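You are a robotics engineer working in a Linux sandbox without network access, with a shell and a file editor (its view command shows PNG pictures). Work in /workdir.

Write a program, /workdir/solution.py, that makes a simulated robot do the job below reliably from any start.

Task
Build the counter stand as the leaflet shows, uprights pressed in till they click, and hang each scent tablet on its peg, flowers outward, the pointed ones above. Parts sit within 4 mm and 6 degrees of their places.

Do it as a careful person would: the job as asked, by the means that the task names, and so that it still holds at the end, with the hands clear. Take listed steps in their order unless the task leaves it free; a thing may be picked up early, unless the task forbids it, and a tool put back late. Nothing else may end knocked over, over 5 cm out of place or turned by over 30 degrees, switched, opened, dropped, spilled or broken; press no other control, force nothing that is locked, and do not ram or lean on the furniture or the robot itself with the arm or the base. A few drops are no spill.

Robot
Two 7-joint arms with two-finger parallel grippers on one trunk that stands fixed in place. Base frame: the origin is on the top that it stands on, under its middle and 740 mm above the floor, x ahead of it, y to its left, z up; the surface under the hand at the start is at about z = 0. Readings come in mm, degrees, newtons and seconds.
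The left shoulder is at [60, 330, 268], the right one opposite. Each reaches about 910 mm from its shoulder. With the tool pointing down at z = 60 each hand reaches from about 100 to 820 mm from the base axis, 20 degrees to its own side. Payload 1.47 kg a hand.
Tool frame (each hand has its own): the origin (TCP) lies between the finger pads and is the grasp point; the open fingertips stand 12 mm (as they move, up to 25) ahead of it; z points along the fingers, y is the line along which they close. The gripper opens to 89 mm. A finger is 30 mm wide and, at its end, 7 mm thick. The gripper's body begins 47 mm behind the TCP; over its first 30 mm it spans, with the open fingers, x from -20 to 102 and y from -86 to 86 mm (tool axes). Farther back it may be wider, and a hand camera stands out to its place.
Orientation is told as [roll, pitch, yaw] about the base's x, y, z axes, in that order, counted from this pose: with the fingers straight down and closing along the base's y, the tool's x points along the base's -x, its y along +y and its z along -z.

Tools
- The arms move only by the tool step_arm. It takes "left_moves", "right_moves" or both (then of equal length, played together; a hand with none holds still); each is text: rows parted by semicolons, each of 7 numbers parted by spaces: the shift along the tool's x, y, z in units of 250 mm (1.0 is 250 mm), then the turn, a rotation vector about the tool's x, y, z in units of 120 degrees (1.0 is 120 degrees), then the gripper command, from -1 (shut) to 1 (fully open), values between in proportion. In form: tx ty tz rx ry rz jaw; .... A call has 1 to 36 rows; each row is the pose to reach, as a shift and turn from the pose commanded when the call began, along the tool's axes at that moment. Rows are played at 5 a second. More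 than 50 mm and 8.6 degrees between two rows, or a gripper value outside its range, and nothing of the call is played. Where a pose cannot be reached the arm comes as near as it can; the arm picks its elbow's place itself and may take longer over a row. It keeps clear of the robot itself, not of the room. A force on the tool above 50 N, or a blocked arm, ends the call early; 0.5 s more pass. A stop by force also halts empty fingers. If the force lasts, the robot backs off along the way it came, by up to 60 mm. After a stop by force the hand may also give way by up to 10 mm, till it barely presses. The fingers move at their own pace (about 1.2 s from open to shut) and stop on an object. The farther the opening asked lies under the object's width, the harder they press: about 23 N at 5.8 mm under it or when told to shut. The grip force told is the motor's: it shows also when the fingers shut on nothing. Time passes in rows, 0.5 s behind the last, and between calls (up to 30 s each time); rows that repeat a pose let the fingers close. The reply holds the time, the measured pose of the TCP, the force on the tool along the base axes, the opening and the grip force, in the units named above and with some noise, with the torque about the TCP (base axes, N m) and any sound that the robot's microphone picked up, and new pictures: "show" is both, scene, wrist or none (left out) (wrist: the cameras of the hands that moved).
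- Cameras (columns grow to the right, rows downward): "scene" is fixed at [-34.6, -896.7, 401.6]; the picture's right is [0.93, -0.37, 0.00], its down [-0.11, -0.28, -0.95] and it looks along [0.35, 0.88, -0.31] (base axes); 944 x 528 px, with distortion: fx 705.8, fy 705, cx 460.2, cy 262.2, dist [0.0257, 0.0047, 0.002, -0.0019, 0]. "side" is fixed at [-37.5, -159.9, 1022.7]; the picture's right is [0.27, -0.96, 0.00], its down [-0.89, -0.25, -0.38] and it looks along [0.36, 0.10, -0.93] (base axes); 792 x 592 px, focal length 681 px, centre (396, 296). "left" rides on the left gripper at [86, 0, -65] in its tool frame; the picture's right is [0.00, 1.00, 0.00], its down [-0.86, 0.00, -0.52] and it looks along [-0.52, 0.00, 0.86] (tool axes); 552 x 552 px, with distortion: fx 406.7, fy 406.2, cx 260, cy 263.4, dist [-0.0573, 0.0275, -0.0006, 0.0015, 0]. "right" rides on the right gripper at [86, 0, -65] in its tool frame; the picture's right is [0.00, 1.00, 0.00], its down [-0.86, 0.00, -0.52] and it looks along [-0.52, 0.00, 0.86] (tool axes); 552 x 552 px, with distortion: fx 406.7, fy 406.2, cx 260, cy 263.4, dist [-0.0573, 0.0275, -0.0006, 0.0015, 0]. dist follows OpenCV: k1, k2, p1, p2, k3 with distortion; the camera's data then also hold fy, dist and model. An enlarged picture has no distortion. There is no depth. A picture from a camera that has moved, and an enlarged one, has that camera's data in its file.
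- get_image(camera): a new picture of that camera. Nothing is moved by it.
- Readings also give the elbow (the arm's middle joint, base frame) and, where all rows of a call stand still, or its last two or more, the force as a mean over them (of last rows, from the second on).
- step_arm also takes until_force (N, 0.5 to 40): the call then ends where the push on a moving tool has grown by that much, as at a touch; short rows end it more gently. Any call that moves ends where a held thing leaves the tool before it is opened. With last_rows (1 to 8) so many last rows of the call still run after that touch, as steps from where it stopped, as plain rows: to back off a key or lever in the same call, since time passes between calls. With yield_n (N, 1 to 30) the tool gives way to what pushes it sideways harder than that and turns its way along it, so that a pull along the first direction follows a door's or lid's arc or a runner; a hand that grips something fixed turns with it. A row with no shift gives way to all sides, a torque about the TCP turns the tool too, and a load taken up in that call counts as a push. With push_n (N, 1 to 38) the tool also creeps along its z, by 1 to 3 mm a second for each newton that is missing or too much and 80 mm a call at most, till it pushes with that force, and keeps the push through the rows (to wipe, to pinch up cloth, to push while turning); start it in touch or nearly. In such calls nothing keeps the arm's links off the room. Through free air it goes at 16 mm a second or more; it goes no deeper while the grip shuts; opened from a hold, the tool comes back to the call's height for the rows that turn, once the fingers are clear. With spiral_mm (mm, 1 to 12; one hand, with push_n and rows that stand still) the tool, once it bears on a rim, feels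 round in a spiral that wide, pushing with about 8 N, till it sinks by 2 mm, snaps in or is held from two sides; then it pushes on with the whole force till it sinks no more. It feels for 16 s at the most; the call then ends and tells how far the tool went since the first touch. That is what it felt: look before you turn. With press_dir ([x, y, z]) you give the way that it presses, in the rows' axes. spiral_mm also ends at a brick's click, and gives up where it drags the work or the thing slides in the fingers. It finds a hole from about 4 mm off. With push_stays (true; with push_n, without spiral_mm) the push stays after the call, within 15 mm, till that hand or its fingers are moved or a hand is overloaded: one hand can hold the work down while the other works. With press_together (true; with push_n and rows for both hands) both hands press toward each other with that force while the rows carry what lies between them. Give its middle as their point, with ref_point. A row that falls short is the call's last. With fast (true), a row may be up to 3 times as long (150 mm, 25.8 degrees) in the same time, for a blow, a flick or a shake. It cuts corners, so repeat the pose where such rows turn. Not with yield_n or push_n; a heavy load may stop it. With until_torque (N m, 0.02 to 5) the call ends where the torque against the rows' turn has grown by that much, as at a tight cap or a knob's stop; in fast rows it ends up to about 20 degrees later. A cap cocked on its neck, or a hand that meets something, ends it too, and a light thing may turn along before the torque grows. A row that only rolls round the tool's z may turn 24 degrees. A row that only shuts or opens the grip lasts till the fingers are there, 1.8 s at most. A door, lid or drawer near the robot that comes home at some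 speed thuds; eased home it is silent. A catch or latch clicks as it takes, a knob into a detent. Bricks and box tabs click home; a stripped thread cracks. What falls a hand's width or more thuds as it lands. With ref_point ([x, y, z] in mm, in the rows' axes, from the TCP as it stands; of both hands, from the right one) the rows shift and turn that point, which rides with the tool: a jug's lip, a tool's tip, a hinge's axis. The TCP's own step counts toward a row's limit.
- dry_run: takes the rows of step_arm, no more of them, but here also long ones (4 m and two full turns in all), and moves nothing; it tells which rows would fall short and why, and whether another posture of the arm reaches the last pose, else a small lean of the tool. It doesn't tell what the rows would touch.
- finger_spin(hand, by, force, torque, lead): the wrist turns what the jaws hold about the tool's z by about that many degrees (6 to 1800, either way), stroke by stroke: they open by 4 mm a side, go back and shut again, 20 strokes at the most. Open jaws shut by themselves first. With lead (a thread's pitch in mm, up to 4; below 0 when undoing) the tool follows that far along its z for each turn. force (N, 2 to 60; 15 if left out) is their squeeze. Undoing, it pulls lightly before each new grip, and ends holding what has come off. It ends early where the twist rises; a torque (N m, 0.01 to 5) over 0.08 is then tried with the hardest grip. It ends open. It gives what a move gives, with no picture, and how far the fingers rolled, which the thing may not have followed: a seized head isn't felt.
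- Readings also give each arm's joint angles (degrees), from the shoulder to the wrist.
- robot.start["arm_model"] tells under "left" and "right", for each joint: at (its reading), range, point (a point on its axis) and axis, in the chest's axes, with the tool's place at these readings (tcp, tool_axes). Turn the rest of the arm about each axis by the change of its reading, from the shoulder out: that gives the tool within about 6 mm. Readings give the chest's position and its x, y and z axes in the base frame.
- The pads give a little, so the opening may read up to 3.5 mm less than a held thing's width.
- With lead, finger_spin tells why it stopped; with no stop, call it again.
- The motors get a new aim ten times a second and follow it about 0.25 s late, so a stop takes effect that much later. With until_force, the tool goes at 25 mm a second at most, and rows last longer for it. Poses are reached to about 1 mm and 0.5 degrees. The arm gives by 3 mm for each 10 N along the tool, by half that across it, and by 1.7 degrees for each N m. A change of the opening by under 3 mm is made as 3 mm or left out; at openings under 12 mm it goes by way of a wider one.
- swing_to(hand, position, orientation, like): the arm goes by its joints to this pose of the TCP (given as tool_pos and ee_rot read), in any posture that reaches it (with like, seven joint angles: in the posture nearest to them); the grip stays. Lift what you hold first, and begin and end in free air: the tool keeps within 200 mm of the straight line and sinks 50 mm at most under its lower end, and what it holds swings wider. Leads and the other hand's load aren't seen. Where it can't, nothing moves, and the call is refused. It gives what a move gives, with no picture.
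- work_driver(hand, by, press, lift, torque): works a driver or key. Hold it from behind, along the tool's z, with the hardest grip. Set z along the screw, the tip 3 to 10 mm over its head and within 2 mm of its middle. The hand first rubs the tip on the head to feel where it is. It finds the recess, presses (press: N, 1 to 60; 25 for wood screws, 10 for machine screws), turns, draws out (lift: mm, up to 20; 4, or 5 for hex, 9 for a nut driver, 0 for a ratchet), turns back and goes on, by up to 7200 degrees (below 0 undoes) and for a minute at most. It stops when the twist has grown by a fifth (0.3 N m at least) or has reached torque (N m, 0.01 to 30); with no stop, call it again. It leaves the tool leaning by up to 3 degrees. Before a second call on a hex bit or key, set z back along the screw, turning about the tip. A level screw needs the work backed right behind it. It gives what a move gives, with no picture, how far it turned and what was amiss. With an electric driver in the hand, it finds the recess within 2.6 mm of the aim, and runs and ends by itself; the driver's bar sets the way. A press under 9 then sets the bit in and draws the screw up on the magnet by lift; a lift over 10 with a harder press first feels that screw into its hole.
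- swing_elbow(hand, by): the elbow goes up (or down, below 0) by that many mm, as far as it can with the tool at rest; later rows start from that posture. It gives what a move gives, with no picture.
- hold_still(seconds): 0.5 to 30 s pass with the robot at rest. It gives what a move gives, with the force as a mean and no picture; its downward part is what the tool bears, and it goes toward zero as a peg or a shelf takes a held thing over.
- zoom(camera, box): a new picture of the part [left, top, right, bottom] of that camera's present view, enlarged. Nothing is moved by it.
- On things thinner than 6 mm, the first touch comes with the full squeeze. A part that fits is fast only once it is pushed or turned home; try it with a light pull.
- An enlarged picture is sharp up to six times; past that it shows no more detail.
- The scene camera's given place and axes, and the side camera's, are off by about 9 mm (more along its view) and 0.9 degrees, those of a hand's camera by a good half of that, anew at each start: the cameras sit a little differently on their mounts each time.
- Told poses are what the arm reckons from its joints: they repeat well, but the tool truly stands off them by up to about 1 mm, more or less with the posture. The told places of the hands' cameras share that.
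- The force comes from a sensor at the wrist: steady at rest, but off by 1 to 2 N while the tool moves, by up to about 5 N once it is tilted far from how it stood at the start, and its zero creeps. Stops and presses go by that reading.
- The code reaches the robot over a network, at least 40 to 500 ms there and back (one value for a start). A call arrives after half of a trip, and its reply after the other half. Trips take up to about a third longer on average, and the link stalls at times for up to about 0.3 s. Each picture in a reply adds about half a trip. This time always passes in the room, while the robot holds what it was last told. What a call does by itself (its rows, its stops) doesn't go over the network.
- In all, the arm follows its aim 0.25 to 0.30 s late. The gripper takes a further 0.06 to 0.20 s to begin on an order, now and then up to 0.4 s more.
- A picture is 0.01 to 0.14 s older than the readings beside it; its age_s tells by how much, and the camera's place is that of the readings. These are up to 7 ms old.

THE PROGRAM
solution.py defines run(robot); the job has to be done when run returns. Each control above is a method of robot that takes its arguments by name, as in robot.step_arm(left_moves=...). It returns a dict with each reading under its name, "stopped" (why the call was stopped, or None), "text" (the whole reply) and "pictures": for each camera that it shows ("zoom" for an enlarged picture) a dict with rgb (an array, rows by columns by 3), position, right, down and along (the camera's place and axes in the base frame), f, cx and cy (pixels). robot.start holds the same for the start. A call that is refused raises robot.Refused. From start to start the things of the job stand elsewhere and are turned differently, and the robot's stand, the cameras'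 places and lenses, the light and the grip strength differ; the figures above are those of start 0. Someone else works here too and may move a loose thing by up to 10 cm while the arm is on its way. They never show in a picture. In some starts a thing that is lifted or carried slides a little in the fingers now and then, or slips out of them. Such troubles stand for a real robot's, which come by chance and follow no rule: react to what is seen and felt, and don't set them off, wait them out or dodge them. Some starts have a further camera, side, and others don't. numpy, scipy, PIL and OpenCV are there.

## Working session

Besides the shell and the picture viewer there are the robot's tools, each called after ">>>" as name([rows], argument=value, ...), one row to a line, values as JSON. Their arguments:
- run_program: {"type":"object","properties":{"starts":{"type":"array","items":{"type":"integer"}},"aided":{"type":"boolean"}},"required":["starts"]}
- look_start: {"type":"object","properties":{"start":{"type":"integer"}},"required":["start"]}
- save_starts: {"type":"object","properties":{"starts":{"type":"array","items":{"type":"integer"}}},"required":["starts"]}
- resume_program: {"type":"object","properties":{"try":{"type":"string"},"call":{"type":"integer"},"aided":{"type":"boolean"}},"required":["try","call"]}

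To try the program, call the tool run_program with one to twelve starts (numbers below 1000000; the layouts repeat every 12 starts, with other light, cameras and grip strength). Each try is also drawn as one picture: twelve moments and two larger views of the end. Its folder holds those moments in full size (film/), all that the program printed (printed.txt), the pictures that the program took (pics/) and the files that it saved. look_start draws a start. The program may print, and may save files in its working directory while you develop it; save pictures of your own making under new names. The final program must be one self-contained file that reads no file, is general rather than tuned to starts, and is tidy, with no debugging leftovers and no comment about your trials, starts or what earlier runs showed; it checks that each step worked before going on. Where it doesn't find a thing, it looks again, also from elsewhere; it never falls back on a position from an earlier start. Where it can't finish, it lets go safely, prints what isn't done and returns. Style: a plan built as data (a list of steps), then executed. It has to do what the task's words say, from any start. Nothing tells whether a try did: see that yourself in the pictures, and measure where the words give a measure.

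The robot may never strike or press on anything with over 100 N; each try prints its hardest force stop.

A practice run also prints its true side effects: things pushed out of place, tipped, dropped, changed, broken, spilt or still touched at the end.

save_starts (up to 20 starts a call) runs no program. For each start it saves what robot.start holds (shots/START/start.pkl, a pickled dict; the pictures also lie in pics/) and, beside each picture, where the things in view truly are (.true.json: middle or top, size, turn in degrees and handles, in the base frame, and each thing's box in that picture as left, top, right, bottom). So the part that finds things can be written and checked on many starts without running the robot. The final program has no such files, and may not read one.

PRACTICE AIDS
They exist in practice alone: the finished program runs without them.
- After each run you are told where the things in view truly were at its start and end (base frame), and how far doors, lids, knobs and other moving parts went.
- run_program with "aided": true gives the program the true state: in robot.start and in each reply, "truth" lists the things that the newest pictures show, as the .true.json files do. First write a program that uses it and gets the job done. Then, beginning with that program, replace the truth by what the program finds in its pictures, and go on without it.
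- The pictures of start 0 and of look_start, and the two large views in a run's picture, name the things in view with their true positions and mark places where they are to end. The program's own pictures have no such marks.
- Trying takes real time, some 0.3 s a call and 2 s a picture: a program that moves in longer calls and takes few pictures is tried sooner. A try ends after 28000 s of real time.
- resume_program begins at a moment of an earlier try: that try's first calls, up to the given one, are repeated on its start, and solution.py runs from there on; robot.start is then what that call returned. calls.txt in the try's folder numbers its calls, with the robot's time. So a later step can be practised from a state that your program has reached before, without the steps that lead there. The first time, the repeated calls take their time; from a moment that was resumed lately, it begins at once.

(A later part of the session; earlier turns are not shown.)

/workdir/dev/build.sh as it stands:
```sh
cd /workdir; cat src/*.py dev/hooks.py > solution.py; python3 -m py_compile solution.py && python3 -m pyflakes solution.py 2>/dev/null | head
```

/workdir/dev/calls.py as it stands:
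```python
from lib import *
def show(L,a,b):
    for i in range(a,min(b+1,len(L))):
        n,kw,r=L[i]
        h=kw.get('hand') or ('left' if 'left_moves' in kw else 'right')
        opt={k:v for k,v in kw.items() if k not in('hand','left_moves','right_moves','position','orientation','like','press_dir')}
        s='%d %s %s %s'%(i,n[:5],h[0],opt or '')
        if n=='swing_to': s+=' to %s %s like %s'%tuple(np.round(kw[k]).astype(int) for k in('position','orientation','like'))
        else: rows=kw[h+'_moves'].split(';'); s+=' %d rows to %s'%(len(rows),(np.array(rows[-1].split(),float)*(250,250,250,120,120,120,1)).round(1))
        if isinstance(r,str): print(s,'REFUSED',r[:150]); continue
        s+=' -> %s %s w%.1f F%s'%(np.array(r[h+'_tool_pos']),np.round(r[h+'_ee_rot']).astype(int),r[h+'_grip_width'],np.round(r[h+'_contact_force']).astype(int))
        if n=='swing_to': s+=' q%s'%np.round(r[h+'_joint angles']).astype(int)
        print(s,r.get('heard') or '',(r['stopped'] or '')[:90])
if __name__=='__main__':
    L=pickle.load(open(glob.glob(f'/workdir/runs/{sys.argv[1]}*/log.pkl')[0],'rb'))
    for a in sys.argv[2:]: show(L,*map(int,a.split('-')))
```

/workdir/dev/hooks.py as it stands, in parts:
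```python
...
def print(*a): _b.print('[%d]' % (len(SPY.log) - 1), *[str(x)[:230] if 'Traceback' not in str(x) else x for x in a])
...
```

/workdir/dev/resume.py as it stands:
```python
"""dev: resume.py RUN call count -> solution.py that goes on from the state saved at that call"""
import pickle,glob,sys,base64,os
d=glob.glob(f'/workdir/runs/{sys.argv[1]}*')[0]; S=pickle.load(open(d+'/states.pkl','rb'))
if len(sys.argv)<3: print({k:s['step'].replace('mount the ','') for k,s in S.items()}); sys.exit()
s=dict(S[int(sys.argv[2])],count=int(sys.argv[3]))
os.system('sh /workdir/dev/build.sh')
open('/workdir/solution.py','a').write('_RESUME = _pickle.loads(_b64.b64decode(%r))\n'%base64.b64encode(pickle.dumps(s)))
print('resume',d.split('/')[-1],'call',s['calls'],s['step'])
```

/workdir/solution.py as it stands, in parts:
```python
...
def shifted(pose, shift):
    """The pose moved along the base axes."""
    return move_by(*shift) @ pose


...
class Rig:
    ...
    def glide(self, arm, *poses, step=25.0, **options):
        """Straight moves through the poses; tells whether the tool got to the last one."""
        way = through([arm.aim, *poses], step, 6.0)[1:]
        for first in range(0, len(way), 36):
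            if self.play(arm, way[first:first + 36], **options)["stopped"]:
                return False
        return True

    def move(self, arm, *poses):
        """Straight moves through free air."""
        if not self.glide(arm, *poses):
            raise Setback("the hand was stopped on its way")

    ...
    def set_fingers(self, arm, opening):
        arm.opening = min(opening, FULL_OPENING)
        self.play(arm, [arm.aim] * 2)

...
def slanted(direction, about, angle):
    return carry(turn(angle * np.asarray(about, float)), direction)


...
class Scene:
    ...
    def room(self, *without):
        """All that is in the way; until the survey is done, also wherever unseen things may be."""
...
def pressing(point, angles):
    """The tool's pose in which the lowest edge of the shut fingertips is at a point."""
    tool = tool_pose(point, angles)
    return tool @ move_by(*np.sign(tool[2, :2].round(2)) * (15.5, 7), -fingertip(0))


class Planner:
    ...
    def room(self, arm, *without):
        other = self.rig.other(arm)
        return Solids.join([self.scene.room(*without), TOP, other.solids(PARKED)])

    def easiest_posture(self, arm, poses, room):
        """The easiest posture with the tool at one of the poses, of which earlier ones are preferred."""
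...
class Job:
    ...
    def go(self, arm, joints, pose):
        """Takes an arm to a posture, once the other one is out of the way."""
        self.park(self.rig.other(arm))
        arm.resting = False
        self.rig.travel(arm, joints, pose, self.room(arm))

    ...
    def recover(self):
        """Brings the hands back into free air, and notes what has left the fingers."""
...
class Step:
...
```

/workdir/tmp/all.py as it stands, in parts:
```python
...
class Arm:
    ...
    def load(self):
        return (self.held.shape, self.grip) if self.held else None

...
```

```bash
cd /workdir; export OMP_NUM_THREADS=1; python3 dev/calls.py 030_start173 7-14 | cut -c1-220;  python3 - <<'E'
import pickle,numpy as np
L=pickle.load(open('runs/030_start173/log.pkl','rb'))
for k in range(7,16):
    r=L[k][2]
    if isinstance(r,dict) and r.get('truth'):
        print(k,round(r['time_s']),r['left_contact_force'],[(t['centre'],t['yaw']) for t in r['truth'] if 'arched' in t['name'] and t['centre'][0]>400])
print(L[12][2]['text'][:300])
E
```

```text
7 step_ l  2 rows to [ 0.  0.  0.  0.  0.  0. -1.] -> [421.1  98.2 289.4] [ 0  5 62] w0.0 F[0 0 0]  
8 swing l  to [456  98 289] [ 0  5 62] like [ 29  -4  -1 111   5  73 -92] -> [456.3  98.1 289.2] [ 0  5 62] w0.0 F[0 0 0] q[ 29  -4  -1 111   5  73 -92]  
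9 swing l  to [460 136 154] [25  0 60] like [ 27  20   0 102  -1  83 -93] -> [459.4 136.2 153.4] [25  0 60] w0.0 F[ 0 -1  0] q[ 27  20  -1 102  -1  83 -93]  
10 step_ l {'until_force': 8.0} 22 rows to [  0.  -46.5  99.7   0.    0.    0.   -1. ] -> [459.8 136.2  43.8] [25  0 60] w0.0 F[ 0 -1  0]  
11 step_ l {'until_force': 3} 8 rows to [ 0.  -5.1 10.9  0.   0.   0.  -1. ] -> [460.1 136.3  33.5] [25  0 60] w0.0 F[0 0 0]  stopped in row 8 (left hand): the force on the tool changed by as much as was asked; the c
12 step_ l {'push_n': 5} 8 rows to [ 10.4 -35.  -16.3   0.    0.    0.   -1. ] -> [488.  108.   33.6] [25  0 60] w0.0 F[-1  2  6]  
13 step_ l  12 rows to [   0.3   66.8 -142.3    0.2   -0.     0.1   -1. ] -> [487.3 107.5 189.1] [25  0 60] w0.0 F[ 0  0 -1]  
14 step_ l  2 rows to [0. 0. 0. 0. 0. 0. 1.] -> [487.6 107.6 189.2] [25  0 60] w88.4 F[0 0 0]  
7 796 [-0.1, -0.3, -0.4] [([446.0, 145.0, 5.0], 6.0)]
8 797 [-0.4, -0.4, -0.5] [([446.0, 145.0, 5.0], 6.0)]
9 798 [0.1, -0.6, -0.2] [([446.0, 145.0, 5.0], 6.0)]
10 803 [0.2, -0.7, -0.4] [([446.0, 145.0, 5.0], 6.0)]
11 806 [0.1, -0.4, 0.5] [([446.0, 145.0, 5.0], 6.0)]
12 808 [-1.0, 1.5, 6.0] [([460.0, 130.0, 5.0], 6.0)]
13 811 [-0.2, -0.2, -0.6] [([460.0, 130.0, 5.0], 6.0)]
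14 813 [0.2, -0.5, -0.5] [([460.0, 130.0, 5.0], 6.0)]
15 818 [-0.1, -0.1, -0.2] [([460.0, 130.0, 5.0], 6.0)]
time_s: 807.7
left_tool_pos: [488.0, 108.0, 33.6]
left_ee_rot: [25.2, 0.0, 60.1]
left_contact_force: [-1.0, 1.5, 6.0]
left_moment: [0.17, 0.15, -0.07]
left_grip_width: 0.0
left_finger_force: 18.6
left_joint angles: [27.3, 36.9, 0.7, 97.0, -1.3, 71.2, -91.3]
left_elbow: [252.9, 229.9, 471.0]
right_to
```

```bash
cd /workdir; export OMP_NUM_THREADS=1; python3 dev/resume.py 029_start173 304 1; cat >> solution.py <<'E'
def _experiment(job):
    rig=job.rig; arm=rig.arms[0]
    def tab(): 
        t=[t for t in SPY.last['truth'] if 'arched' in t['name'] and t['centre'][0]>400][0]; return np.array(t['centre']),t['yaw']
    job.recover(); rig.set_fingers(arm,0.0)
    for tilt,shift,where,f in (((25,0,60),(45,-10,0),0,5),((0,0,60),(30,0,0),0,5),((0,25,60),(-30,0,0),0,5),((0,45,60),(30,0,0),0,5),((0,0,60),(-30,0,0),0,10),((25,30,60),(30,0,0),18,5),((15,15,60),(-30,-10,0),18,5),((15,50,60),(30,10,0),18,5),((0,40,60),(-30,0,0),18,5)):
        c,yaw=tab(); start=pressing(c+5*Z+where*slanted(Y,Z,yaw),tilt); hover=shifted(start,150*Z)
        if tilt==(25,0,60):
            job.go(arm,*job.planner.easiest_posture(arm,[hover],job.room(arm)))
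        else: rig.move(arm,shifted(start,40*Z))
        rig.move(arm,shifted(start,8*Z)); rig.glide(arm,shifted(start,-6*Z),step=1.5,until_force=3); z=arm.tool[2,3]-start[2,3]
        rig.glide(arm,shifted(arm.aim,shift),step=5.0,push_n=f,press_dir=arm.down); F=arm.force; z2=arm.tool[2,3]-start[2,3]
        rig.move(arm,shifted(arm.aim,40*Z)); c2,y2=tab()
        print(tilt,shift,where,f,'z %.1f %.1f'%(z,z2),'F',F,'moved',c2-c,y2-yaw)
    rig.move(arm,shifted(arm.aim,150*Z))
def build_plan(job): return [Step('x',_experiment,(job,))]
ATTEMPTS=1
E
```

```text
resume 029_start173 call 304 mount the yellow arched tablet
```

>>> resume_program(try="029_start173", call=304, aided=true)

```text
start 173: the program ran to its end; ended at 833 s after 51 calls; force stops 0; side effects: none; picture: runs/031_start173/film.png
truly, at the start (base frame, mm): marble stand base middle [367.0, -5.0, 12.0], turned -84.0 degrees; plain peg rail middle [193.0, 68.0, 11.0], turned 77.0 degrees; arched scent tablet middle [286.0, -342.0, 37.0], turned -85.0 degrees; arched scent tablet middle [174.0, -283.0, 37.0], turned -85.0 degrees; arched scent tablet middle [334.0, -270.0, 37.0], turned -85.0 degrees; arched scent tablet middle [232.0, -347.0, 37.0], turned -85.0 degrees; slotted peg rail middle [482.0, -20.0, 11.0], turned -90.0 degrees; pointed scent tablet middle [180.0, -351.0, 37.0], turned -85.0 degrees; pointed scent tablet middle [339.0, -338.0, 37.0], turned -85.0 degrees; pointed scent tablet middle [227.0, -279.0, 37.0], turned -85.0 degrees; pointed scent tablet middle [281.0, -274.0, 37.0], turned -85.0 degrees; header sign middle [290.0, 265.0, 31.0], turned -86.0 degrees; short upright middle [374.0, 276.0, 65.0], turned -82.0 degrees; short upright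 middle [382.0, 220.0, 65.0], turned -82.0 degrees; tall upright middle [424.0, 282.0, 107.0], turned -82.0 degrees; tall upright middle [431.0, 227.0, 107.0], turned -82.0 degrees
truly, at the end (base frame, mm): marble stand base middle [367.0, -5.0, 12.0], turned -84.0 degrees; plain peg rail middle [343.0, -8.0, 113.0], turned -84.0 degrees; arched scent tablet middle [327.0, 83.0, 90.0], turned -84.0 degrees; arched scent tablet middle [465.0, 133.0, 5.0], turned 2.0 degrees; arched scent tablet middle [334.0, -270.0, 37.0], turned -85.0 degrees; arched scent tablet middle [232.0, -347.0, 37.0], turned -85.0 degrees; slotted peg rail middle [396.0, -3.0, 197.0], turned -84.0 degrees; pointed scent tablet middle [180.0, -351.0, 37.0], turned -85.0 degrees; pointed scent tablet middle [339.0, -338.0, 37.0], turned -85.0 degrees; pointed scent tablet middle [227.0, -279.0, 37.0], turned -85.0 degrees; pointed scent tablet middle [281.0, -274.0, 37.0], turned -85.0 degrees; header sign middle [290.0, 265.0, 31.0], turned -86.0 degrees; short upright middle [341.0, 131.0, 65.0], turned -57.0 degrees; short upright middle [370.0, -144.0, 65.0], turned -113.0 degrees; tall upright middle [424.0, -138.0, 107.0], turned -82.0 degrees; tall upright middle [394.0, 136.0, 107.0], turned -134.0 degrees
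[7] (25, 0, 60) (45, -10, 0) 0 5 z -1.4 -1.5 F [-2.2  0.2  4.5] moved [28. -6.  0.] 0.0
[12] (0, 0, 60) (30, 0, 0) 0 5 z -0.4 -0.4 F [-3.   0.1  5.6] moved [13. -1.  0.] 0.0
[17] (0, 25, 60) (-30, 0, 0) 0 5 z -0.7 -0.6 F [ 2.2 -0.7  4.8] moved [-20.  -1.   0.] 0.0
[22] (0, 45, 60) (30, 0, 0) 0 5 z -0.8 -0.8 F [-3.  -1.6  5.3] moved [22. -2.  0.] 0.0
[27] (0, 0, 60) (-30, 0, 0) 0 10 z -0.5 -0.6 F [ 4.2  1.2 11.1] moved [-22.  -2.   0.] -1.0
[32] (25, 30, 60) (30, 0, 0) 18 5 z -3.7 -4.8 F [-1.7 -0.8  3.3] moved [24.  1.  0.] -9.0
[37] (15, 15, 60) (-30, -10, 0) 18 5 z -2.5 -1.8 F [2.5 1.2 7.6] moved [-25.  -8.   0.] 6.0
[42] (15, 50, 60) (30, 10, 0) 18 5 z -1.7 -2.4 F [-3.1 -2.5  5.7] moved [21.  7.  0.] -5.0
[47] (0, 40, 60) (-30, 0, 0) 18 5 z -1.7 -0.8 F [ 2.8 -0.5  5.8] moved [-22.   0.   0.] 5.0
[51] The stand is built and the tablets are hung.
[51] robot time 832.7 cpu 1
```

```bash
cd /workdir && ls && wc -l src/*.py && cat dev/build.sh && cat dev/hooks.py | head -80
```

```text
__pycache__
dev
pics
runs
shots
solution.py
src
start0
tmp
   184 src/01_geometry.py
   197 src/02_shapes.py
   361 src/03_vision.py
    91 src/04_search.py
   373 src/05_arm.py
   338 src/06_parts.py
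   128 src/07_scene.py
   212 src/08_planning.py
   433 src/09_job.py
  2317 total
cd /workdir; cat src/*.py dev/hooks.py > solution.py; python3 -m py_compile solution.py && python3 -m pyflakes solution.py 2>/dev/null | head


# ---- development only: logs every call
import pickle as _pickle, time as _time, traceback as _tb, builtins as _b, sys as _sys, base64 as _b64
np.set_printoptions(suppress=True, precision=1, linewidth=220)
_RESUME = None
class _Spy:
    def __init__(s, robot):
        s._r = robot; s.start = robot.start; s.Refused = robot.Refused; s.log = []; s.last = robot.start; s.rec = {}; s.states = {}
        s.log.append(('start', {}, s._slim(robot.start)))
    def _slim(s, r):
        r = dict(r); r['pictures'] = {k: dict(p, rgb=cv2.imencode('.png', np.asarray(p['rgb'], np.uint8))[1]) for k, p in r.get('pictures', {}).items() if k not in ('scene', 'side')}
        return r
    def __getattr__(s, name):
        def call(**kw):
            try: r = getattr(s._r, name)(**kw)
            except s.Refused as e:
                s.log.append((name, kw, str(e))); raise
            s.log.append((name, kw, s._slim(r))); s.last = {**s.last, **r}
            if name == 'swing_to':
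                d = np.array(r[kw['hand'] + '_joint angles']) - kw['like']
                if np.abs(d).max() > 15: print('   swing off', np.array(kw['like']), d)
            return r
        return call
def print(*a): _b.print('[%d]' % (len(SPY.log) - 1), *[str(x)[:230] if 'Traceback' not in str(x) else x for x in a])
_look, _recover, _carry_out, _init, _plan, _run = Rig.look, Job.recover, Job.carry_out, Job.__init__, build_plan, run
def _spy_look(rig, arm, **kw):
    v = _look(rig, arm, **kw); S = JOB.scene; f = _sys._getframe(1)
    SPY.rec[len(SPY.log) - 1] = dict(arm=arm.name, width=arm.width, error=arm.lens.error.copy(), table=arm.lens.table, held=arm.held and arm.held.name, grip=arm.grip,
        things={t.name: (t.pose, t.placed) for t in S.things}, surveyed=S.surveyed, caller=f.f_code.co_name, tool=arm.tool, part=getattr(f.f_locals.get('part'), 'name', None))
    return v
def _state(job):
    S = job.scene
    return copy.deepcopy(dict(step=STEP, surveyed=S.surveyed, back=S.base.back, 
        start={k: v for k, v in SPY.start.items() if k in ('arm_model', 'chest axes', 'chest position')},
        calls=sum(not isinstance(r, str) for _, _, r in SPY.log) - 1,
        things={t.name: dict({k: v for k, v in vars(t).items() if k in ('pose', 'placed', 'secure', 'home', 'last_seen')}, stand=(t.stand.poses, t.stand.halves, t.stand.radii)) for t in S.things},
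        arms={a.name: dict({k: getattr(a, k) for k in ('aim', 'opening', 'grip', 'pinch', 'way_out', 'resting')}, held=a.held and a.held.name, lens=vars(a.lens)) for a in job.rig.arms}))
def _spy_recover(job):
    SPY.states[len(SPY.log) - 1] = _state(job); return _recover(job)
def _spy_carry_out(job, step):
    global STEP
    STEP = step.title; return _carry_out(job, step)
def _spy_init(job, robot):
    global JOB
    JOB = job
    if _RESUME: robot.start = {**_RESUME['start'], **robot.start}
    _init(job, robot)
    if _RESUME:
        R, S = _RESUME, job.scene; by = {t.name: t for t in S.things}
        S.surveyed, S.base.back = R['surveyed'], R['back']
        for n, p in R.get('last_seen', {}).items(): by[n].last_seen = move_by(*p - by[n].shape.centre)
        for n, d in R['things'].items(): vars(by[n]).update(d, stand=Solids(*d['stand']))
        for a in job.rig.arms:
            d = dict(R['arms'][a.name]); vars(a.lens).update(d.pop('lens')); vars(a).update(d, held=by.get(d['held']))
def build_plan(job):
    steps = _plan(job)
    if _RESUME:
        k = [s.title for s in steps].index(_RESUME['step']); steps = steps[k:k + _RESUME['count']]
    return steps
Rig.look, Job.recover, Job.carry_out, Job.__init__ = _spy_look, _spy_recover, _spy_carry_out, _spy_init
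def run(robot):
    global SPY
    SPY = _Spy(robot); t = _time.process_time()
    try: _run(SPY)
    except Exception: print(_tb.format_exc())
    print('robot time', SPY.last['time_s'], 'cpu', round(_time.process_time() - t))
    for name, what in (('log', SPY.log), ('rec', SPY.rec), ('states', SPY.states)): _pickle.dump(what, open(name + '.pkl', 'wb'))
```

```bash
cd /workdir && cat src/09_job.py
```

```text
# ---------------------------------------------------------------- the job

ATTEMPTS = 12
OVERVIEW = ((280, 370, 25), (510, 340, 3), (480, 40, 0), (210, 50, 28))   # x, y on the arm's side, pitch
ROUND_THE_BASE = ((-40, -5), (-90, 25), (90, 25), (40, -5))               # yaw, pitch
GRIP_PLAYS = ((0.8, 0.6, 0.8, 0.3, 0.5, 0.3), (6, 0.7, 8, 0.5, 8, 0.5))   # as it was taken, or slid
SUPPORT_PLAYS = ((2, 2, 1, 0.2, 0.2, 0.5), (0.7, 0.7, 0.5, 0.1, 0.1, 0.2))  # at first sight, and close up
FAINT, MATCHES, EXACT = 0.3, 0.55, 0.85   # scores of a thing that is seen where it is expected


def aimed(target, distance, yaw, pitch):
    """The tool's pose from which its camera has the target in the middle, clear of the fingers."""
    tool = turn(yaw * Z) @ tool_pose((0, 0, 0), (0, pitch, 0))
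    return shifted(tool, target - carry(tool @ CAMERA_MOUNT, distance * unit((0, -0.1, 1))))


class Job:
    """The steps of the work, each of which checks its own result."""

    def __init__(self, robot):
        self.rig, self.scene = Rig(robot), Scene()
        self.planner = Planner(self.rig, self.scene)
        self.random = self.rig.random
        self.views = []     # the pictures of the table as it was found
        self.suits = None   # tells whether the part in hand could be mounted from a pose on the table
        self.tries = 0      # how often the part in hand has been brought to its seat

    # -- getting about

    def room(self, arm):
        other = self.rig.other(arm)
        return Solids.join([self.scene.room(), TOP, other.solids(other.joints)])

    def park(self, arm):
        if not arm.resting:
            joints = np.array(PARKED, float)
            self.rig.travel(arm, joints, arm.chain(joints)[0][0], self.room(arm))
            arm.resting = True

    def go(self, arm, joints, pose):
        """Takes an arm to a posture, once the other one is out of the way."""
        self.park(self.rig.other(arm))
        arm.resting = False
        self.rig.travel(arm, joints, pose, self.room(arm))

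    def working_arm(self):
        return min(self.rig.arms, key=lambda arm: arm.resting)

    def withdraw(self, arm):
        """Goes back into free air the way it came."""
        way, arm.way_out = arm.way_out[::-1], []
        if way:
            self.rig.glide(arm, *way, step=15.0)

    # -- looking

    def views_of(self, arm, sights):
        """Pictures of (target, distance, yaw, pitch), each from as near to that as the arm gets."""
        self.park(self.rig.other(arm))
        if not arm.held and arm.opening < FULL_OPENING:
            self.rig.set_fingers(arm, FULL_OPENING)
        views = []
        for target, distance, yaw, pitch in sights:
            poses = [aimed(target, distance * far, yaw + more_yaw, pitch + more_pitch)
                     for far in (1, 1.2, 1.5) for more_yaw in (0, -20, 20) for more_pitch in (0, -12)]
            with contextlib.suppress(NoWay):
                self.go(arm, *self.planner.easiest_posture(arm, poses, self.room(arm)))
                views.append(self.rig.look(arm))
        return views

    def overview(self, arm, stray=0.0):
        side = np.sign(arm.shoulder[1])
        return self.views_of(arm, [((x, y * side, 0) + stray * self.random.normal(size=3) * (1, 1, 0), 540,
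                                    stray * self.random.normal() / 2, pitch) for x, y, pitch in OVERVIEW])

    def update(self, views, wanted):
        """Checks the loose things against new views, and searches them for what has gone."""
        scene, gone = self.scene, [wanted]
        for thing in scene.things:
            if thing.pose is not None and not thing.placed:
                found = scene.refit(thing, thing.pose, views)
                if found.quality <= SURE and found.share > 0.5:
                    thing.lose(thing.pose)
                    gone.append(thing)
                elif found.trust > SURE:
                    scene.put(thing, found.pose)
        for thing in scene.find(gone, views):
            thing.pose = None if thing is wanted else thing.last_seen

    def search(self, thing):
        """Looks for a thing about where it was last, and then all over the table."""
        arm, around, stray = self.working_arm(), thing.centre(thing.last_seen), self.random.normal() * 15
        views = self.views_of(arm, [(around, 380, yaw + stray, pitch) for yaw, pitch in ((-60, 5), (0, -8), (60, 5))])
        if thing.expected():
            pose, play = thing.expected()
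            found = self.scene.refit(thing, pose, views, play)
            if found.quality > SURE:
                return self.scene.put(thing, found.pose)
        self.update(views, thing)
        for arm in (arm, self.rig.other(arm)):
            if thing.pose is None and not self.rig.other(arm).held:
                views = views[-4:] + self.overview(arm, 30)
                self.update(views, thing)
        if thing.pose is None:
            raise Setback(f"the {thing.name} is nowhere to be seen")

    @staticmethod
    def lose(thing, why, pose=None):
        thing.lose(thing.pose if pose is None else pose)
        raise Setback(why)

    def sight_part(self, arm, part):
        """Looks at the part that the arm is about to take, and notes where it is."""
        scene, view = self.scene, self.rig.look(arm)
        found = scene.refit(part, part.pose, [view])
        for twin in scene.parts:
            if twin.shape.colour == part.shape.colour and twin.pose is not None and not twin.placed \
                    and isinstance(twin, Tablet) and twin is not part:
                if fit(twin.shape, found.pose, [view], (1,) * 6, scene.hiding(part, part.pose)).score > found.score + 0.08:
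                    part.pose, twin.pose = twin.pose, found.pose
                    raise Setback(f"it was mistaken for the {twin.name}")
        if found.quality < SURE and found.score < EXACT:
            self.lose(part, "it isn't where it was")
        scene.put(part, found.pose)

    def sight_support(self, part, goal, views, play=SUPPORT_PLAYS[0], load=Solids()):
        """The part's seat as these views show it; where they hardly show it, the goal stands."""
        scene, base = self.scene, self.scene.base

        def confirmed(thing, least):
            seat = inv(thing.pose) @ part.goal
            found = scene.refit(thing, goal @ inv(seat), views, play, load)
            if found.share > 0.2 and found.score < least:
                self.lose(base, f"the {thing.name} isn't where it was")
            return (found.pose @ seat, True) if found.share > 0.05 and found.score > MATCHES else (goal, False)
        goal, seen = confirmed(base, MATCHES)
        pose = goal @ inv(part.goal) @ base.pose
        if seen and (base.miss(pose, base.pose) > (2.5, 0.8)).any():
            scene.put(base, pose)
        return goal if part.support is base else confirmed(part.support, FAINT if seen else MATCHES)[0]

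    def sight_grip(self, arm, view):
        """Notes how the held part sits in the fingers; tells whether that could be made out."""
        part, others = arm.held, self.scene.solids(holders=False)
        if not arm.holds():
            raise Setback("it isn't in the fingers")
        best = fit(part.shape, view.tool @ arm.grip, [view], GRIP_PLAYS[0], others, view.tool)
        for sunk, doubtful in ((0, 0.9), (15, 0.7)):
            if best.score < doubtful:
                guess = shifted(view.tool @ arm.grip, -sunk * Z)
                found = fit(part.shape, guess, [view], GRIP_PLAYS[1], others, view.tool)
                best = found if found.score > best.score + 0.1 else best
        if best.score > MATCHES:
            arm.grip = inv(view.tool) @ part.oriented(best.pose, [view], others)
        return best.score > MATCHES

    def check_seated(self, part, views):
        """Notes whether these views show the part in its seat."""
        goal = self.sight_support(part, part.goal, views)
        found = self.scene.refit(part, goal, views, part.slack)
        if found.quality < SURE:
            self.lose(part, f"the {part.name} isn't to be seen in its place", goal)
        miss = part.miss(found.pose, goal)
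        part.placed = part.secure and (miss < part.tolerance).all()
        self.scene.put(part, part.goal if part.placed else found.pose)
        if not part.secure:
            raise Setback("it didn't click")
        if not part.placed:
            raise Setback(f"the {part.name} is {miss[0]:.1f} mm and {miss[1]:.1f} degrees off")

    # -- taking and leaving

    def drag(self, part):
        """Draws a part that no grasp gets at into the open, if it can; tells where it should then be."""
        rig, (arm, way) = self.rig, self.planner.way_to_drag(part)
        if way is None:
            return part.pose
        hover, near, start, end, away, up = way.poses
        rig.set_fingers(arm, 0.0)
        self.go(arm, way.joints, hover)
        arm.way_out = [hover]
        rig.ease(arm, near)
        arm.way_out.append(near)
        rig.glide(arm, shifted(start, -4 * Z), step=1.5, until_force=3)
        if rig.glide(arm, end @ inv(start) @ arm.aim, step=5.0, push_n=5, press_dir=arm.down):
            arm.way_out = [up, away]
        return way.part_pose

    def take(self, part):
        rig = self.rig
        try:
            arm, grasp, way, self.suits = self.planner.choose(part)
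        except NoWay as why:
            self.lose(part, why, self.drag(part))
        planned = part.pose

        def way_as_seen():
            self.sight_part(arm, part)
            if (part.miss(part.pose, planned) > (6, 5)).any():
                self.lose(part, "it stands otherwise than was planned for")
            arm.aim = arm.tool
            return [part.pose @ inv(planned) @ pose for pose in way.poses[1:]]
        rig.set_fingers(arm, grasp.opening)
        self.go(arm, way.joints, way.poses[0])
        near = way_as_seen()[0]
        arm.way_out = [way.poses[0]]
        rig.move(arm, near)
        near, tool, *out, up = way_as_seen()
        arm.way_out.append(near)
        if not rig.glide(arm, near, tool, step=5.0, until_force=8):
            self.lose(part, "the fingers met something on their way to it")
        rig.set_fingers(arm, 0.0)
        if not -4 < arm.width - grasp.width < 2.5:
            rig.set_fingers(arm, grasp.opening)
            self.lose(part, "the fingers didn't close on it")
        if part.returnable and part.home is None and part.in_holder(part.pose):
            part.home = part.pose
        arm.held, arm.grip, arm.pinch, part.pose, self.tries = part, inv(grasp.tool), arm.width, None, 0
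        arm.way_out = [up, out[-1]]
        rig.ease(arm, *out, force=25)
        rig.move(arm, up)
        arm.way_out = []

    def let_go(self, arm, pose, away):
        """Opens the fingers a little from the part at this pose, and leaves by the steps given."""
        self.rig.set_fingers(arm, arm.pinch + arm.held.release)
        arm.held.pose, arm.held = pose, None
        arm.way_out = [arm.aim @ step for step in away[::-1]]
        self.withdraw(arm)

    @staticmethod
    def as_planned(planned, needed):
        change = inv(planned) @ needed
        if norm(change[:3, 3]) > 7 or norm(rotvec_of(change)) > 5:
            raise Setback("it sits otherwise than was planned for")

    def set_down(self, arm, way):
        """Stands the held part on the table or in its holder."""
        if way is None:
            raise Setback("there is no way to set it down")
        rig, part, (hover, high, low, end, *away) = self.rig, arm.held, way.poses
        self.go(arm, way.joints, hover)
        arm.way_out = [hover]
        rig.move(arm, high)
        arm.way_out.append(high)
        known = self.sight_grip(arm, rig.look(arm, at_load=True))
        landing = way.part_pose @ inv(arm.grip)
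        self.as_planned(end, landing)
        rig.glide(arm, landing @ inv(end) @ low, step=4.0, until_force=5)
        rig.glide(arm, shifted(landing, -4 * Z), step=1.0, until_force=2.5)
        if not arm.holds() or known and arm.tool[2, 3] > landing[2, 3] + 5:
            part.home = None
            raise Setback("it couldn't be set down")
        self.let_go(arm, way.part_pose, [inv(end) @ pose for pose in away])
        self.sight_part(arm, part)

    def seat(self, arm, way):
        """Brings the held part to its seat, by what the camera shows of both."""
        rig, part, (hover, *_, end, away, up) = self.rig, arm.held, way.poses
        base, goal, self.tries = self.scene.base, part.goal, self.tries + 1
        if self.tries == 3:
            self.lose(base, "the stand may have been moved")
        arm.grip = arm.grip @ inv(way.part_pose) @ goal
        self.go(arm, way.joints, hover)
        arm.way_out = [hover]
        for play, offsets in zip(SUPPORT_PLAYS, (part.way_in[:2], part.way_in[1:2])):
            view = rig.look(arm, at_load=True)
            if not self.sight_grip(arm, view):
                raise Setback("it can't be made out in the fingers")
            goal = self.sight_support(part, goal, [view], play, part.shape.solids.at(arm.tool @ arm.grip))
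            self.as_planned(end, part.tool_at(arm, goal, part.way_in[-1]))
            arm.aim = arm.tool
            for offset in offsets:
                (rig.move if offset is part.way_in[0] else rig.ease)(arm, part.tool_at(arm, goal, offset))
                arm.way_out.append(arm.aim)
        part.insert(rig, arm, goal)
        if not arm.holds():
            raise Setback("it isn't in the fingers")
        self.let_go(arm, arm.tool @ arm.grip, [inv(end) @ away, inv(end) @ up])
        self.check_seated(part, [rig.look(arm)])

    def recover(self):
        """Brings the hands back into free air, and notes what has left the fingers."""
        for arm in self.rig.arms:
            if arm.held:
                self.rig.play(arm, [arm.aim] * 6)
                if not arm.holds():
                    print(f"the {arm.held.name} has slipped from the fingers")
                    pose = arm.tool @ arm.grip
                    arm.held.lose(shifted(pose, -arm.held.centre(pose) * Z))
                    arm.held = None
            self.withdraw(arm)

    # -- the steps

    def lift_hands(self):
        for arm in self.rig.arms:
            x, _, z = arm.aim[:3, 3]
            self.rig.move(arm, shifted(arm.aim, (min(0, 370 - x), 0, max(0, 390 - z))))

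    def calibrate_camera(self, arm):
        """Looks over the arm's side of the table, and calibrates its camera on the base."""
        scene, base = self.scene, self.scene.base
        views = self.overview(arm, 0 if arm.lens.table is None else 30)
        arm.lens.table = table_colour(views)
        if base.pose is None:
            scene.spot_base(views)
        if base.pose is None:
            raise Setback("the base wasn't found")
        views += self.views_of(arm, [(carry(base.pose, BASE_TOP * Z), 380, *angles) for angles in ROUND_THE_BASE])
        base.pose = calibrate(arm.lens, base.shape, base.pose, views, scene.solids(base))
        if base.pose is None:
            raise Setback("the base isn't where it was first seen")
        self.views += views
        scene.find([thing for thing in scene.tall if thing.pose is None], self.views, fallen=False)

    def survey(self):
        """Finds all the parts, with a closer look at the tablets."""
        scene, things = self.scene, [self.scene.leaflet, *self.scene.parts]
        scene.find([thing for thing in things if thing.pose is None], self.views, fallen=False)
        tablets = [part.pose[:3, 3] for part in scene.parts if isinstance(part, Tablet) and part.pose is not None]
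        if tablets:
            middle, stray = np.median(tablets, 0) + 35 * Z, 5 * self.planner.whim()
            arm = min(self.rig.arms, key=lambda arm: norm(arm.shoulder - middle))
            self.views += self.views_of(arm, [(middle, 330, yaw + stray, 10) for yaw in (-50, 20)])
        missing = scene.find(things, self.views, fallen=False)
        if missing:
            self.views = self.views[-16:] + [view for arm in self.rig.arms for view in self.overview(arm, 30)]
            raise Setback("not found: " + ", ".join(thing.name for thing in missing))
        scene.surveyed, scene.base.back, self.views = True, scene.base.pose[:3, 1], []

    def empty_hands(self, keep=None):
        for arm in self.rig.arms:
            if arm.held not in (None, keep):
                self.set_down(arm, self.planner.way_to_stopover(arm, arm.held, arm.grip, arm.pinch))

    def mount(self, part):
        """Takes the part and seats it, by way of the table if no one grasp does for both."""
        planner = self.planner
        for _ in range(4):
            if self.scene.base.pose is None:
                self.search(self.scene.base)
            self.empty_hands(keep=part)
            if self.working_arm().held is None:
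                if part.pose is None:
                    self.search(part)
                if part.secure and (part.miss(part.pose, part.goal) < part.tolerance).all():
                    part.placed = True
                    return None
                self.take(part)
            arm = self.working_arm()
            hold = arm, part, arm.grip, arm.pinch
            way = planner.way_to_seat(*hold)
            stopover = None if way and self.tries < 5 else planner.way_to_stopover(*hold, self.suits)
            if way and not stopover:
                return self.seat(arm, way)
            self.set_down(arm, stopover or planner.way_to_stopover(*hold))
        raise Setback("no grasp led to its place")

    def inspect(self, parts):
        """Looks at the stand from the front, and mounts anew what isn't in its place."""
        base = self.scene.base
        for k in self.random.permutation(len(parts)):   # one may lie in another's way
            if not parts[k].placed:
                self.mount(parts[k])
        if base.pose is None:
            self.search(base)
        height = np.mean([part.centre(part.goal)[2] for part in parts])
        views = self.views_of(self.working_arm(), [
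            (carry(base.pose, (x, 0, height)), 340, yaw_of(base.pose) + 90 + x / 3, -20) for x in (-50, 50)])
        for part in parts:
            self.check_seated(part, views)

    def clear_hands(self):
        self.empty_hands()
        for arm in self.rig.arms:
            self.park(arm)

    def carry_out(self, step):
        """Does one step, taking it up again after each setback; tells whether it got done."""
        for arm in self.rig.arms:
            arm.barred = []
        for attempt in range(ATTEMPTS):
            self.planner.daring = 1.5 * max(attempt - 1, 0)
            try:
                self.recover()
                step.action(*step.arguments)
                return True
            except Setback as setback:
                print(f"{step.title}: {setback}")
        return False


@dataclass
class Step:
    title: str
    action: callable
    arguments: tuple = ()
    vital: bool = True   # whether the later steps build on it


def build_plan(job):
    parts = job.scene.parts
    uprights, rails, arched, pointed, sign = parts[:4], parts[4:6], parts[6:10], parts[10:14], parts[14:]

    def mounting(group, vital):
        return [Step(f"mount the {part.name}", job.mount, (part,), vital) for part in group]
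    return [Step("lift the hands", job.lift_hands),
            *(Step(f"calibrate the {arm.name} camera", job.calibrate_camera, (arm,)) for arm in job.rig.arms),
            Step("find the parts", job.survey),
            *mounting(uprights + rails, True),
            *mounting(arched, False),
            Step("check the lower row", job.inspect, (arched,), False),
            *mounting(pointed, False),
            Step("check the upper row", job.inspect, (pointed,), False),
            *mounting(sign, False),
            Step("look the stand over", job.inspect, (arched + pointed + sign,))]


def run(robot):
    job = Job(robot)
    for step in build_plan(job):
        done = job.carry_out(step)
        if step.vital and not done:
            break
    job.carry_out(Step("take the hands away", job.clear_hands))
    if done:
        print("The stand is built and the tablets are hung.")
    else:
        missing = [part.name for part in job.scene.parts if not part.placed]
        print(f"Not done: {step.title}. Not in place: {', '.join(missing) or 'unknown'}.")
```

```bash
cd /workdir && cat src/08_planning.py
```

```text
# ---------------------------------------------------------------- choosing grasps and ways

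HOVER_HEIGHTS = (25, 65, 110)
LEAST_GAP = 1.0
LEVEL = 0.1   # the most that the fingers may point upward
DRAG_TILTS = ((0, 0), (0, -25), (0, 25), (25, 0), (-25, 0), (0, 45), (0, -45), (45, 0), (-45, 0), (0, 62), (55, 0), (-55, 0))


@dataclass
class Way:
    """Straight moves of the tool that begin and end in free air, and the posture to begin in."""
    cost: float
    joints: np.ndarray
    poses: list
    part_pose: np.ndarray


def backed_off(part, grip, tool):
    """The tool's pose drawn back along the fingers till they are clear of the part."""
    balls = carry_balls(grip, part.shape.balls)
    near = balls[np.abs(balls[:, 0]) < 16 + balls[:, 3] + 20]
    return tool @ move_by(0, 0, (near[:, 2] - near[:, 3]).min() - 35)


def pressing(point, angles):
    """The tool's pose in which the lowest edge of the shut fingertips is at a point."""
    tool = tool_pose(point, angles)
    return tool @ move_by(*np.sign(tool[2, :2].round(2)) * (15.5, 7), -fingertip(0))


class Planner:
    """Finds ways for the arms that keep clear of what the scene holds."""

    def __init__(self, rig, scene):
        self.rig, self.scene = rig, scene
        self.daring = 0.0   # grows with each setback, so that the next choices are other ones

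    def whim(self):
        return self.daring * self.rig.random.normal()

    def room(self, arm, *without):
        other = self.rig.other(arm)
        return Solids.join([self.scene.room(*without), TOP, other.solids(PARKED)])

    def easiest_posture(self, arm, poses, room):
        """The easiest posture with the tool at one of the poses, of which earlier ones are preferred."""
        hand = arm.hand(arm.width, arm.load)
        options = [(arm.strain(joints) + 0.5 * rank + self.whim(), joints, pose)
                   for rank, pose in enumerate(poses) for joints in arm.postures(pose)]
        for _, joints, pose in sorted(options, key=lambda option: option[0]):
            if next(arm.gaps(joints, room, hand)) > 15:
                return joints, pose
        raise NoWay("the arm can't get there")

    def best_way(self, arm, options, room, hands):
        """Of (clearance, poses, part's pose), the best that the arm can follow, from as far as it can.

        The way begins and ends some way up, or else back along the fingers; hands are the
        balls that fill the hand as it comes and as it goes.
        """
        def promise(option):
            strain = min(map(arm.strain, arm.postures(option[1][0])), default=np.inf)
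            return strain - min(option[0], 8) + self.whim()
        for gap, poses, part_pose in sorted(options, key=promise)[:10]:
            for outward in (Z, -poses[0][:3, 2]):
                way = None
                for height in HOVER_HEIGHTS:
                    whole = [shifted(poses[0], height * outward), *poses, shifted(poses[-1], height * outward)]
                    if min(hand_gap(hands[0], whole[:2], room), hand_gap(hands[1], whole[-2:], room)) < 2:
                        break
                    path = line_up(arm, whole, room)
                    if path is None or way and arm.strain(path) > way.cost + min(gap, 8) + 2:
                        break
                    way = Way(arm.strain(path) - min(gap, 8), path[0], whole, part_pose)
                if way:
                    return way
        return None

    def way_to_take(self, arm, part, pose, grasp):
        """The way to a grasp of the part at this pose, and out again with it."""
        room, grip, options = self.room(arm, part), inv(grasp.tool), []
        with_part = Solids.join([room, part.shape.solids.at(pose)])
        hands = arm.hand(grasp.opening), arm.hand(grasp.width, (part.shape, grip))
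        seated = part.miss(pose, part.goal)[0] < 22
        out = [part.goal[:3, :3] @ offset for offset in part.way_in[::-1]] if seated else [35 * Z]
        for turned in (pose @ spin for spin in part.turns):
            tool = turned @ grasp.tool
            if tool[2, 2] > LEVEL:
                continue
            near = backed_off(part, grip, tool)
            gap = hand_gap(hands[0], [near, tool], with_part)
            if gap > LEAST_GAP:
                options.append((gap, [near, tool, *(shifted(tool, shift) for shift in out)], turned))
        return self.best_way(arm, options, room, hands)

    def way_to_leave(self, arm, part, grip, width, goal, way_in):
        """The way to bring a held part to a goal by these offsets, and to go from it."""
        room, options = self.room(arm, part), []
        with_part = Solids.join([room, part.shape.solids.at(goal)])
        hands = arm.hand(width, (part.shape, grip)), arm.hand(width + part.release)
        for turned in (goal @ spin for spin in part.turns):
            poses = [shifted(turned @ inv(grip), goal[:3, :3] @ offset) for offset in way_in]
            if poses[-1][2, 2] > LEVEL:
                continue
            away = backed_off(part, grip, poses[-1])
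            gap = hand_gap(hands[1], [away, poses[-1]], with_part)
            if gap > 0:
                gap = min(gap + 1, hand_gap(arm.hand(width), poses, room), hand_gap(hands[0], poses[:2], room) + 5)
            if gap > LEAST_GAP:
                options.append((gap, [*poses, away], turned))
        return self.best_way(arm, options, room, hands)

    def way_to_seat(self, arm, part, grip, width):
        return self.way_to_leave(arm, part, grip, width, part.goal, part.way_in)

    def choose(self, part):
        """An arm, a grasp and the way to it, with the test that a stopover has to pass.

        Best is a grasp that reaches the seat. Else the part is first set down so that one
        does, or at least so that it can be stood up.
        """
        @functools.cache
        def to_seat(arm, grasp):
            return self.way_to_seat(arm, part, inv(grasp.tool), grasp.width)

        @functools.cache
        def takes(unusual):
            return [(grasp.cost + way.cost + 4 * arm.resting + self.whim(), arm, grasp, way)
                    for arm, grasp in pairs if (grasp.cost >= UNUSUAL) == unusual
                    and (way := self.way_to_take(arm, part, part.pose, grasp))]

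        def mountable(pose):
            return any(to_seat(arm, grasp) and self.way_to_take(arm, part, pose, grasp)
                       for arm, grasp in pairs if grasp.cost < UNUSUAL)

        def raisable(pose):
            return any(self.way_to_take(arm, part, pose, grasp) for arm, grasp in pairs if grasp.tool[2, 2] < -0.6)
        pairs = sorted(itertools.product(self.rig.arms, part.grasps), key=lambda pair: pair[1].cost)
        for suits, unusual in itertools.product((mountable, raisable), (False, True)):
            direct = [(cost + to_seat(arm, grasp).cost, arm, grasp, way)
                      for cost, arm, grasp, way in takes(unusual) if to_seat(arm, grasp)]
            for _, arm, grasp, way in sorted(direct or takes(unusual), key=lambda take: take[0]):
                if direct or self.way_to_stopover(arm, part, inv(grasp.tool), grasp.width, suits):
                    return arm, grasp, way, suits
        raise NoWay("no grasp was found that leads to its place")

    def drags(self, part):
        """The level shifts that are open to the part, first those that leave it with the most room."""
        room = Solids.join([self.scene.room(part), *(arm.column for arm in self.rig.arms)])
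        balls = carry_balls(part.pose, part.shape.balls)

        def is_open(shift):
            return all(room.gap(balls + (*shift[:2] * t, 1.5, 0)) > -1.5 for t in np.linspace(0.05, 1, 20))

        def worth(shift):
            return min(room.gap(balls + (*shift[:2], z, 0)) for z in (-25, 60, 130)) - 0.1 * norm(shift)
        shifts = [length * slanted(X, Z, yaw) for length in (40, 75, 115, 170, 240) for yaw in range(0, 360, 15)]
        return sorted(filter(is_open, shifts), key=lambda shift: self.whim() - worth(shift))

    def way_to_drag(self, part):
        """An arm, and its way to draw the part into the open with shut fingertips on its top."""
        balls = carry_balls(part.pose, part.shape.balls)
        drop = min(balls[:, 2] - balls[:, 3])
        for shift, arm in itertools.product(self.drags(part)[:24], self.rig.arms):
            ahead = part.centre(part.pose) + 12 * unit(shift)
            *ball, radius = min(balls, key=lambda ball: norm((ball[:3] - ahead)[:2]) - ball[2])
            room, shut, options = self.room(arm, part), arm.hand(0), []
            for tilt, yaw in itertools.product(DRAG_TILTS, range(0, 360, 30)):
                start = pressing(ball + radius * Z, (*tilt, yaw))
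                poses = [shifted(start, offset) for offset in (8 * Z, 0 * Z, shift, shift + 45 * Z)]
                gap = hand_gap(shut, [*poses[:3], shifted(poses[2], -drop * Z)][::-1], room)
                if gap > 2:
                    options.append((gap, poses, shifted(part.pose, shift - drop * Z)))
            way = self.best_way(arm, options, room, (shut, arm.hand(FULL_OPENING)))
            if way and any(self.way_to_take(either, part, way.part_pose, grasp)
                           for grasp in part.grasps for either in self.rig.arms):
                return arm, way
        return None, None

    def free_spots(self, arm, part):
        """Places on the table with plenty of room about them, the handiest for the arm first."""
        room, handy = self.scene.room(part), arm.shoulder * (1, 0.6, 0) + 300 * X
        radius = norm(part.shape.centre) + 10
        spots = [np.array([x, y, 0.0]) for x in range(180, 600, 30) for y in range(-390, 400, 30)
                 if np.hypot(x - arm.shoulder[0], abs(y) - abs(arm.shoulder[1])) > 170]
        gaps = [room.gap(np.array([[*spot[:2], z, radius] for z in (20, 120)])) for spot in spots]
        chosen = []
        for spot, gap in sorted(zip(spots, gaps), key=lambda entry: norm(entry[0] - handy) - 8 * (entry[1] + self.whim())):
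            if gap > 10 and all(norm(spot - other) > 100 for other in chosen):
                chosen.append(spot)
        return chosen[:4]

    def way_to_stopover(self, arm, part, grip, width, suits=None):
        """The way to put a held part back into its holder or down on the table, in a pose that suits.

        If any pose will do, the last resort is to lower it as it hangs under the hand.
        """
        rests = part.stopovers()
        if suits is None:
            hanging = tool_pose((0, 0, 0), (0, 0, 0))
            balls = carry_balls(hanging, arm.hand(width, (part.shape, grip)))
            rests.append(shifted(hanging @ grip, (2 - min(balls[:, 2] - balls[:, 3])) * Z))
        poses = [placed(*spot, yaw) @ rest for rest in rests
                 for spot in self.free_spots(arm, part) for yaw in (-90, -45, -135, 0, 180, 45, 135, 90)]
        goals = [(pose, [pose[2, :3] * z for z in (50, 8, 0)]) for pose in poses]
        for goal, way_in in [(part.home, part.way_in)] * (part.home is not None) + goals:
            way = self.way_to_leave(arm, part, grip, width, goal, way_in)
            if way and (suits is None or suits(goal)):
                return way
        return None
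```

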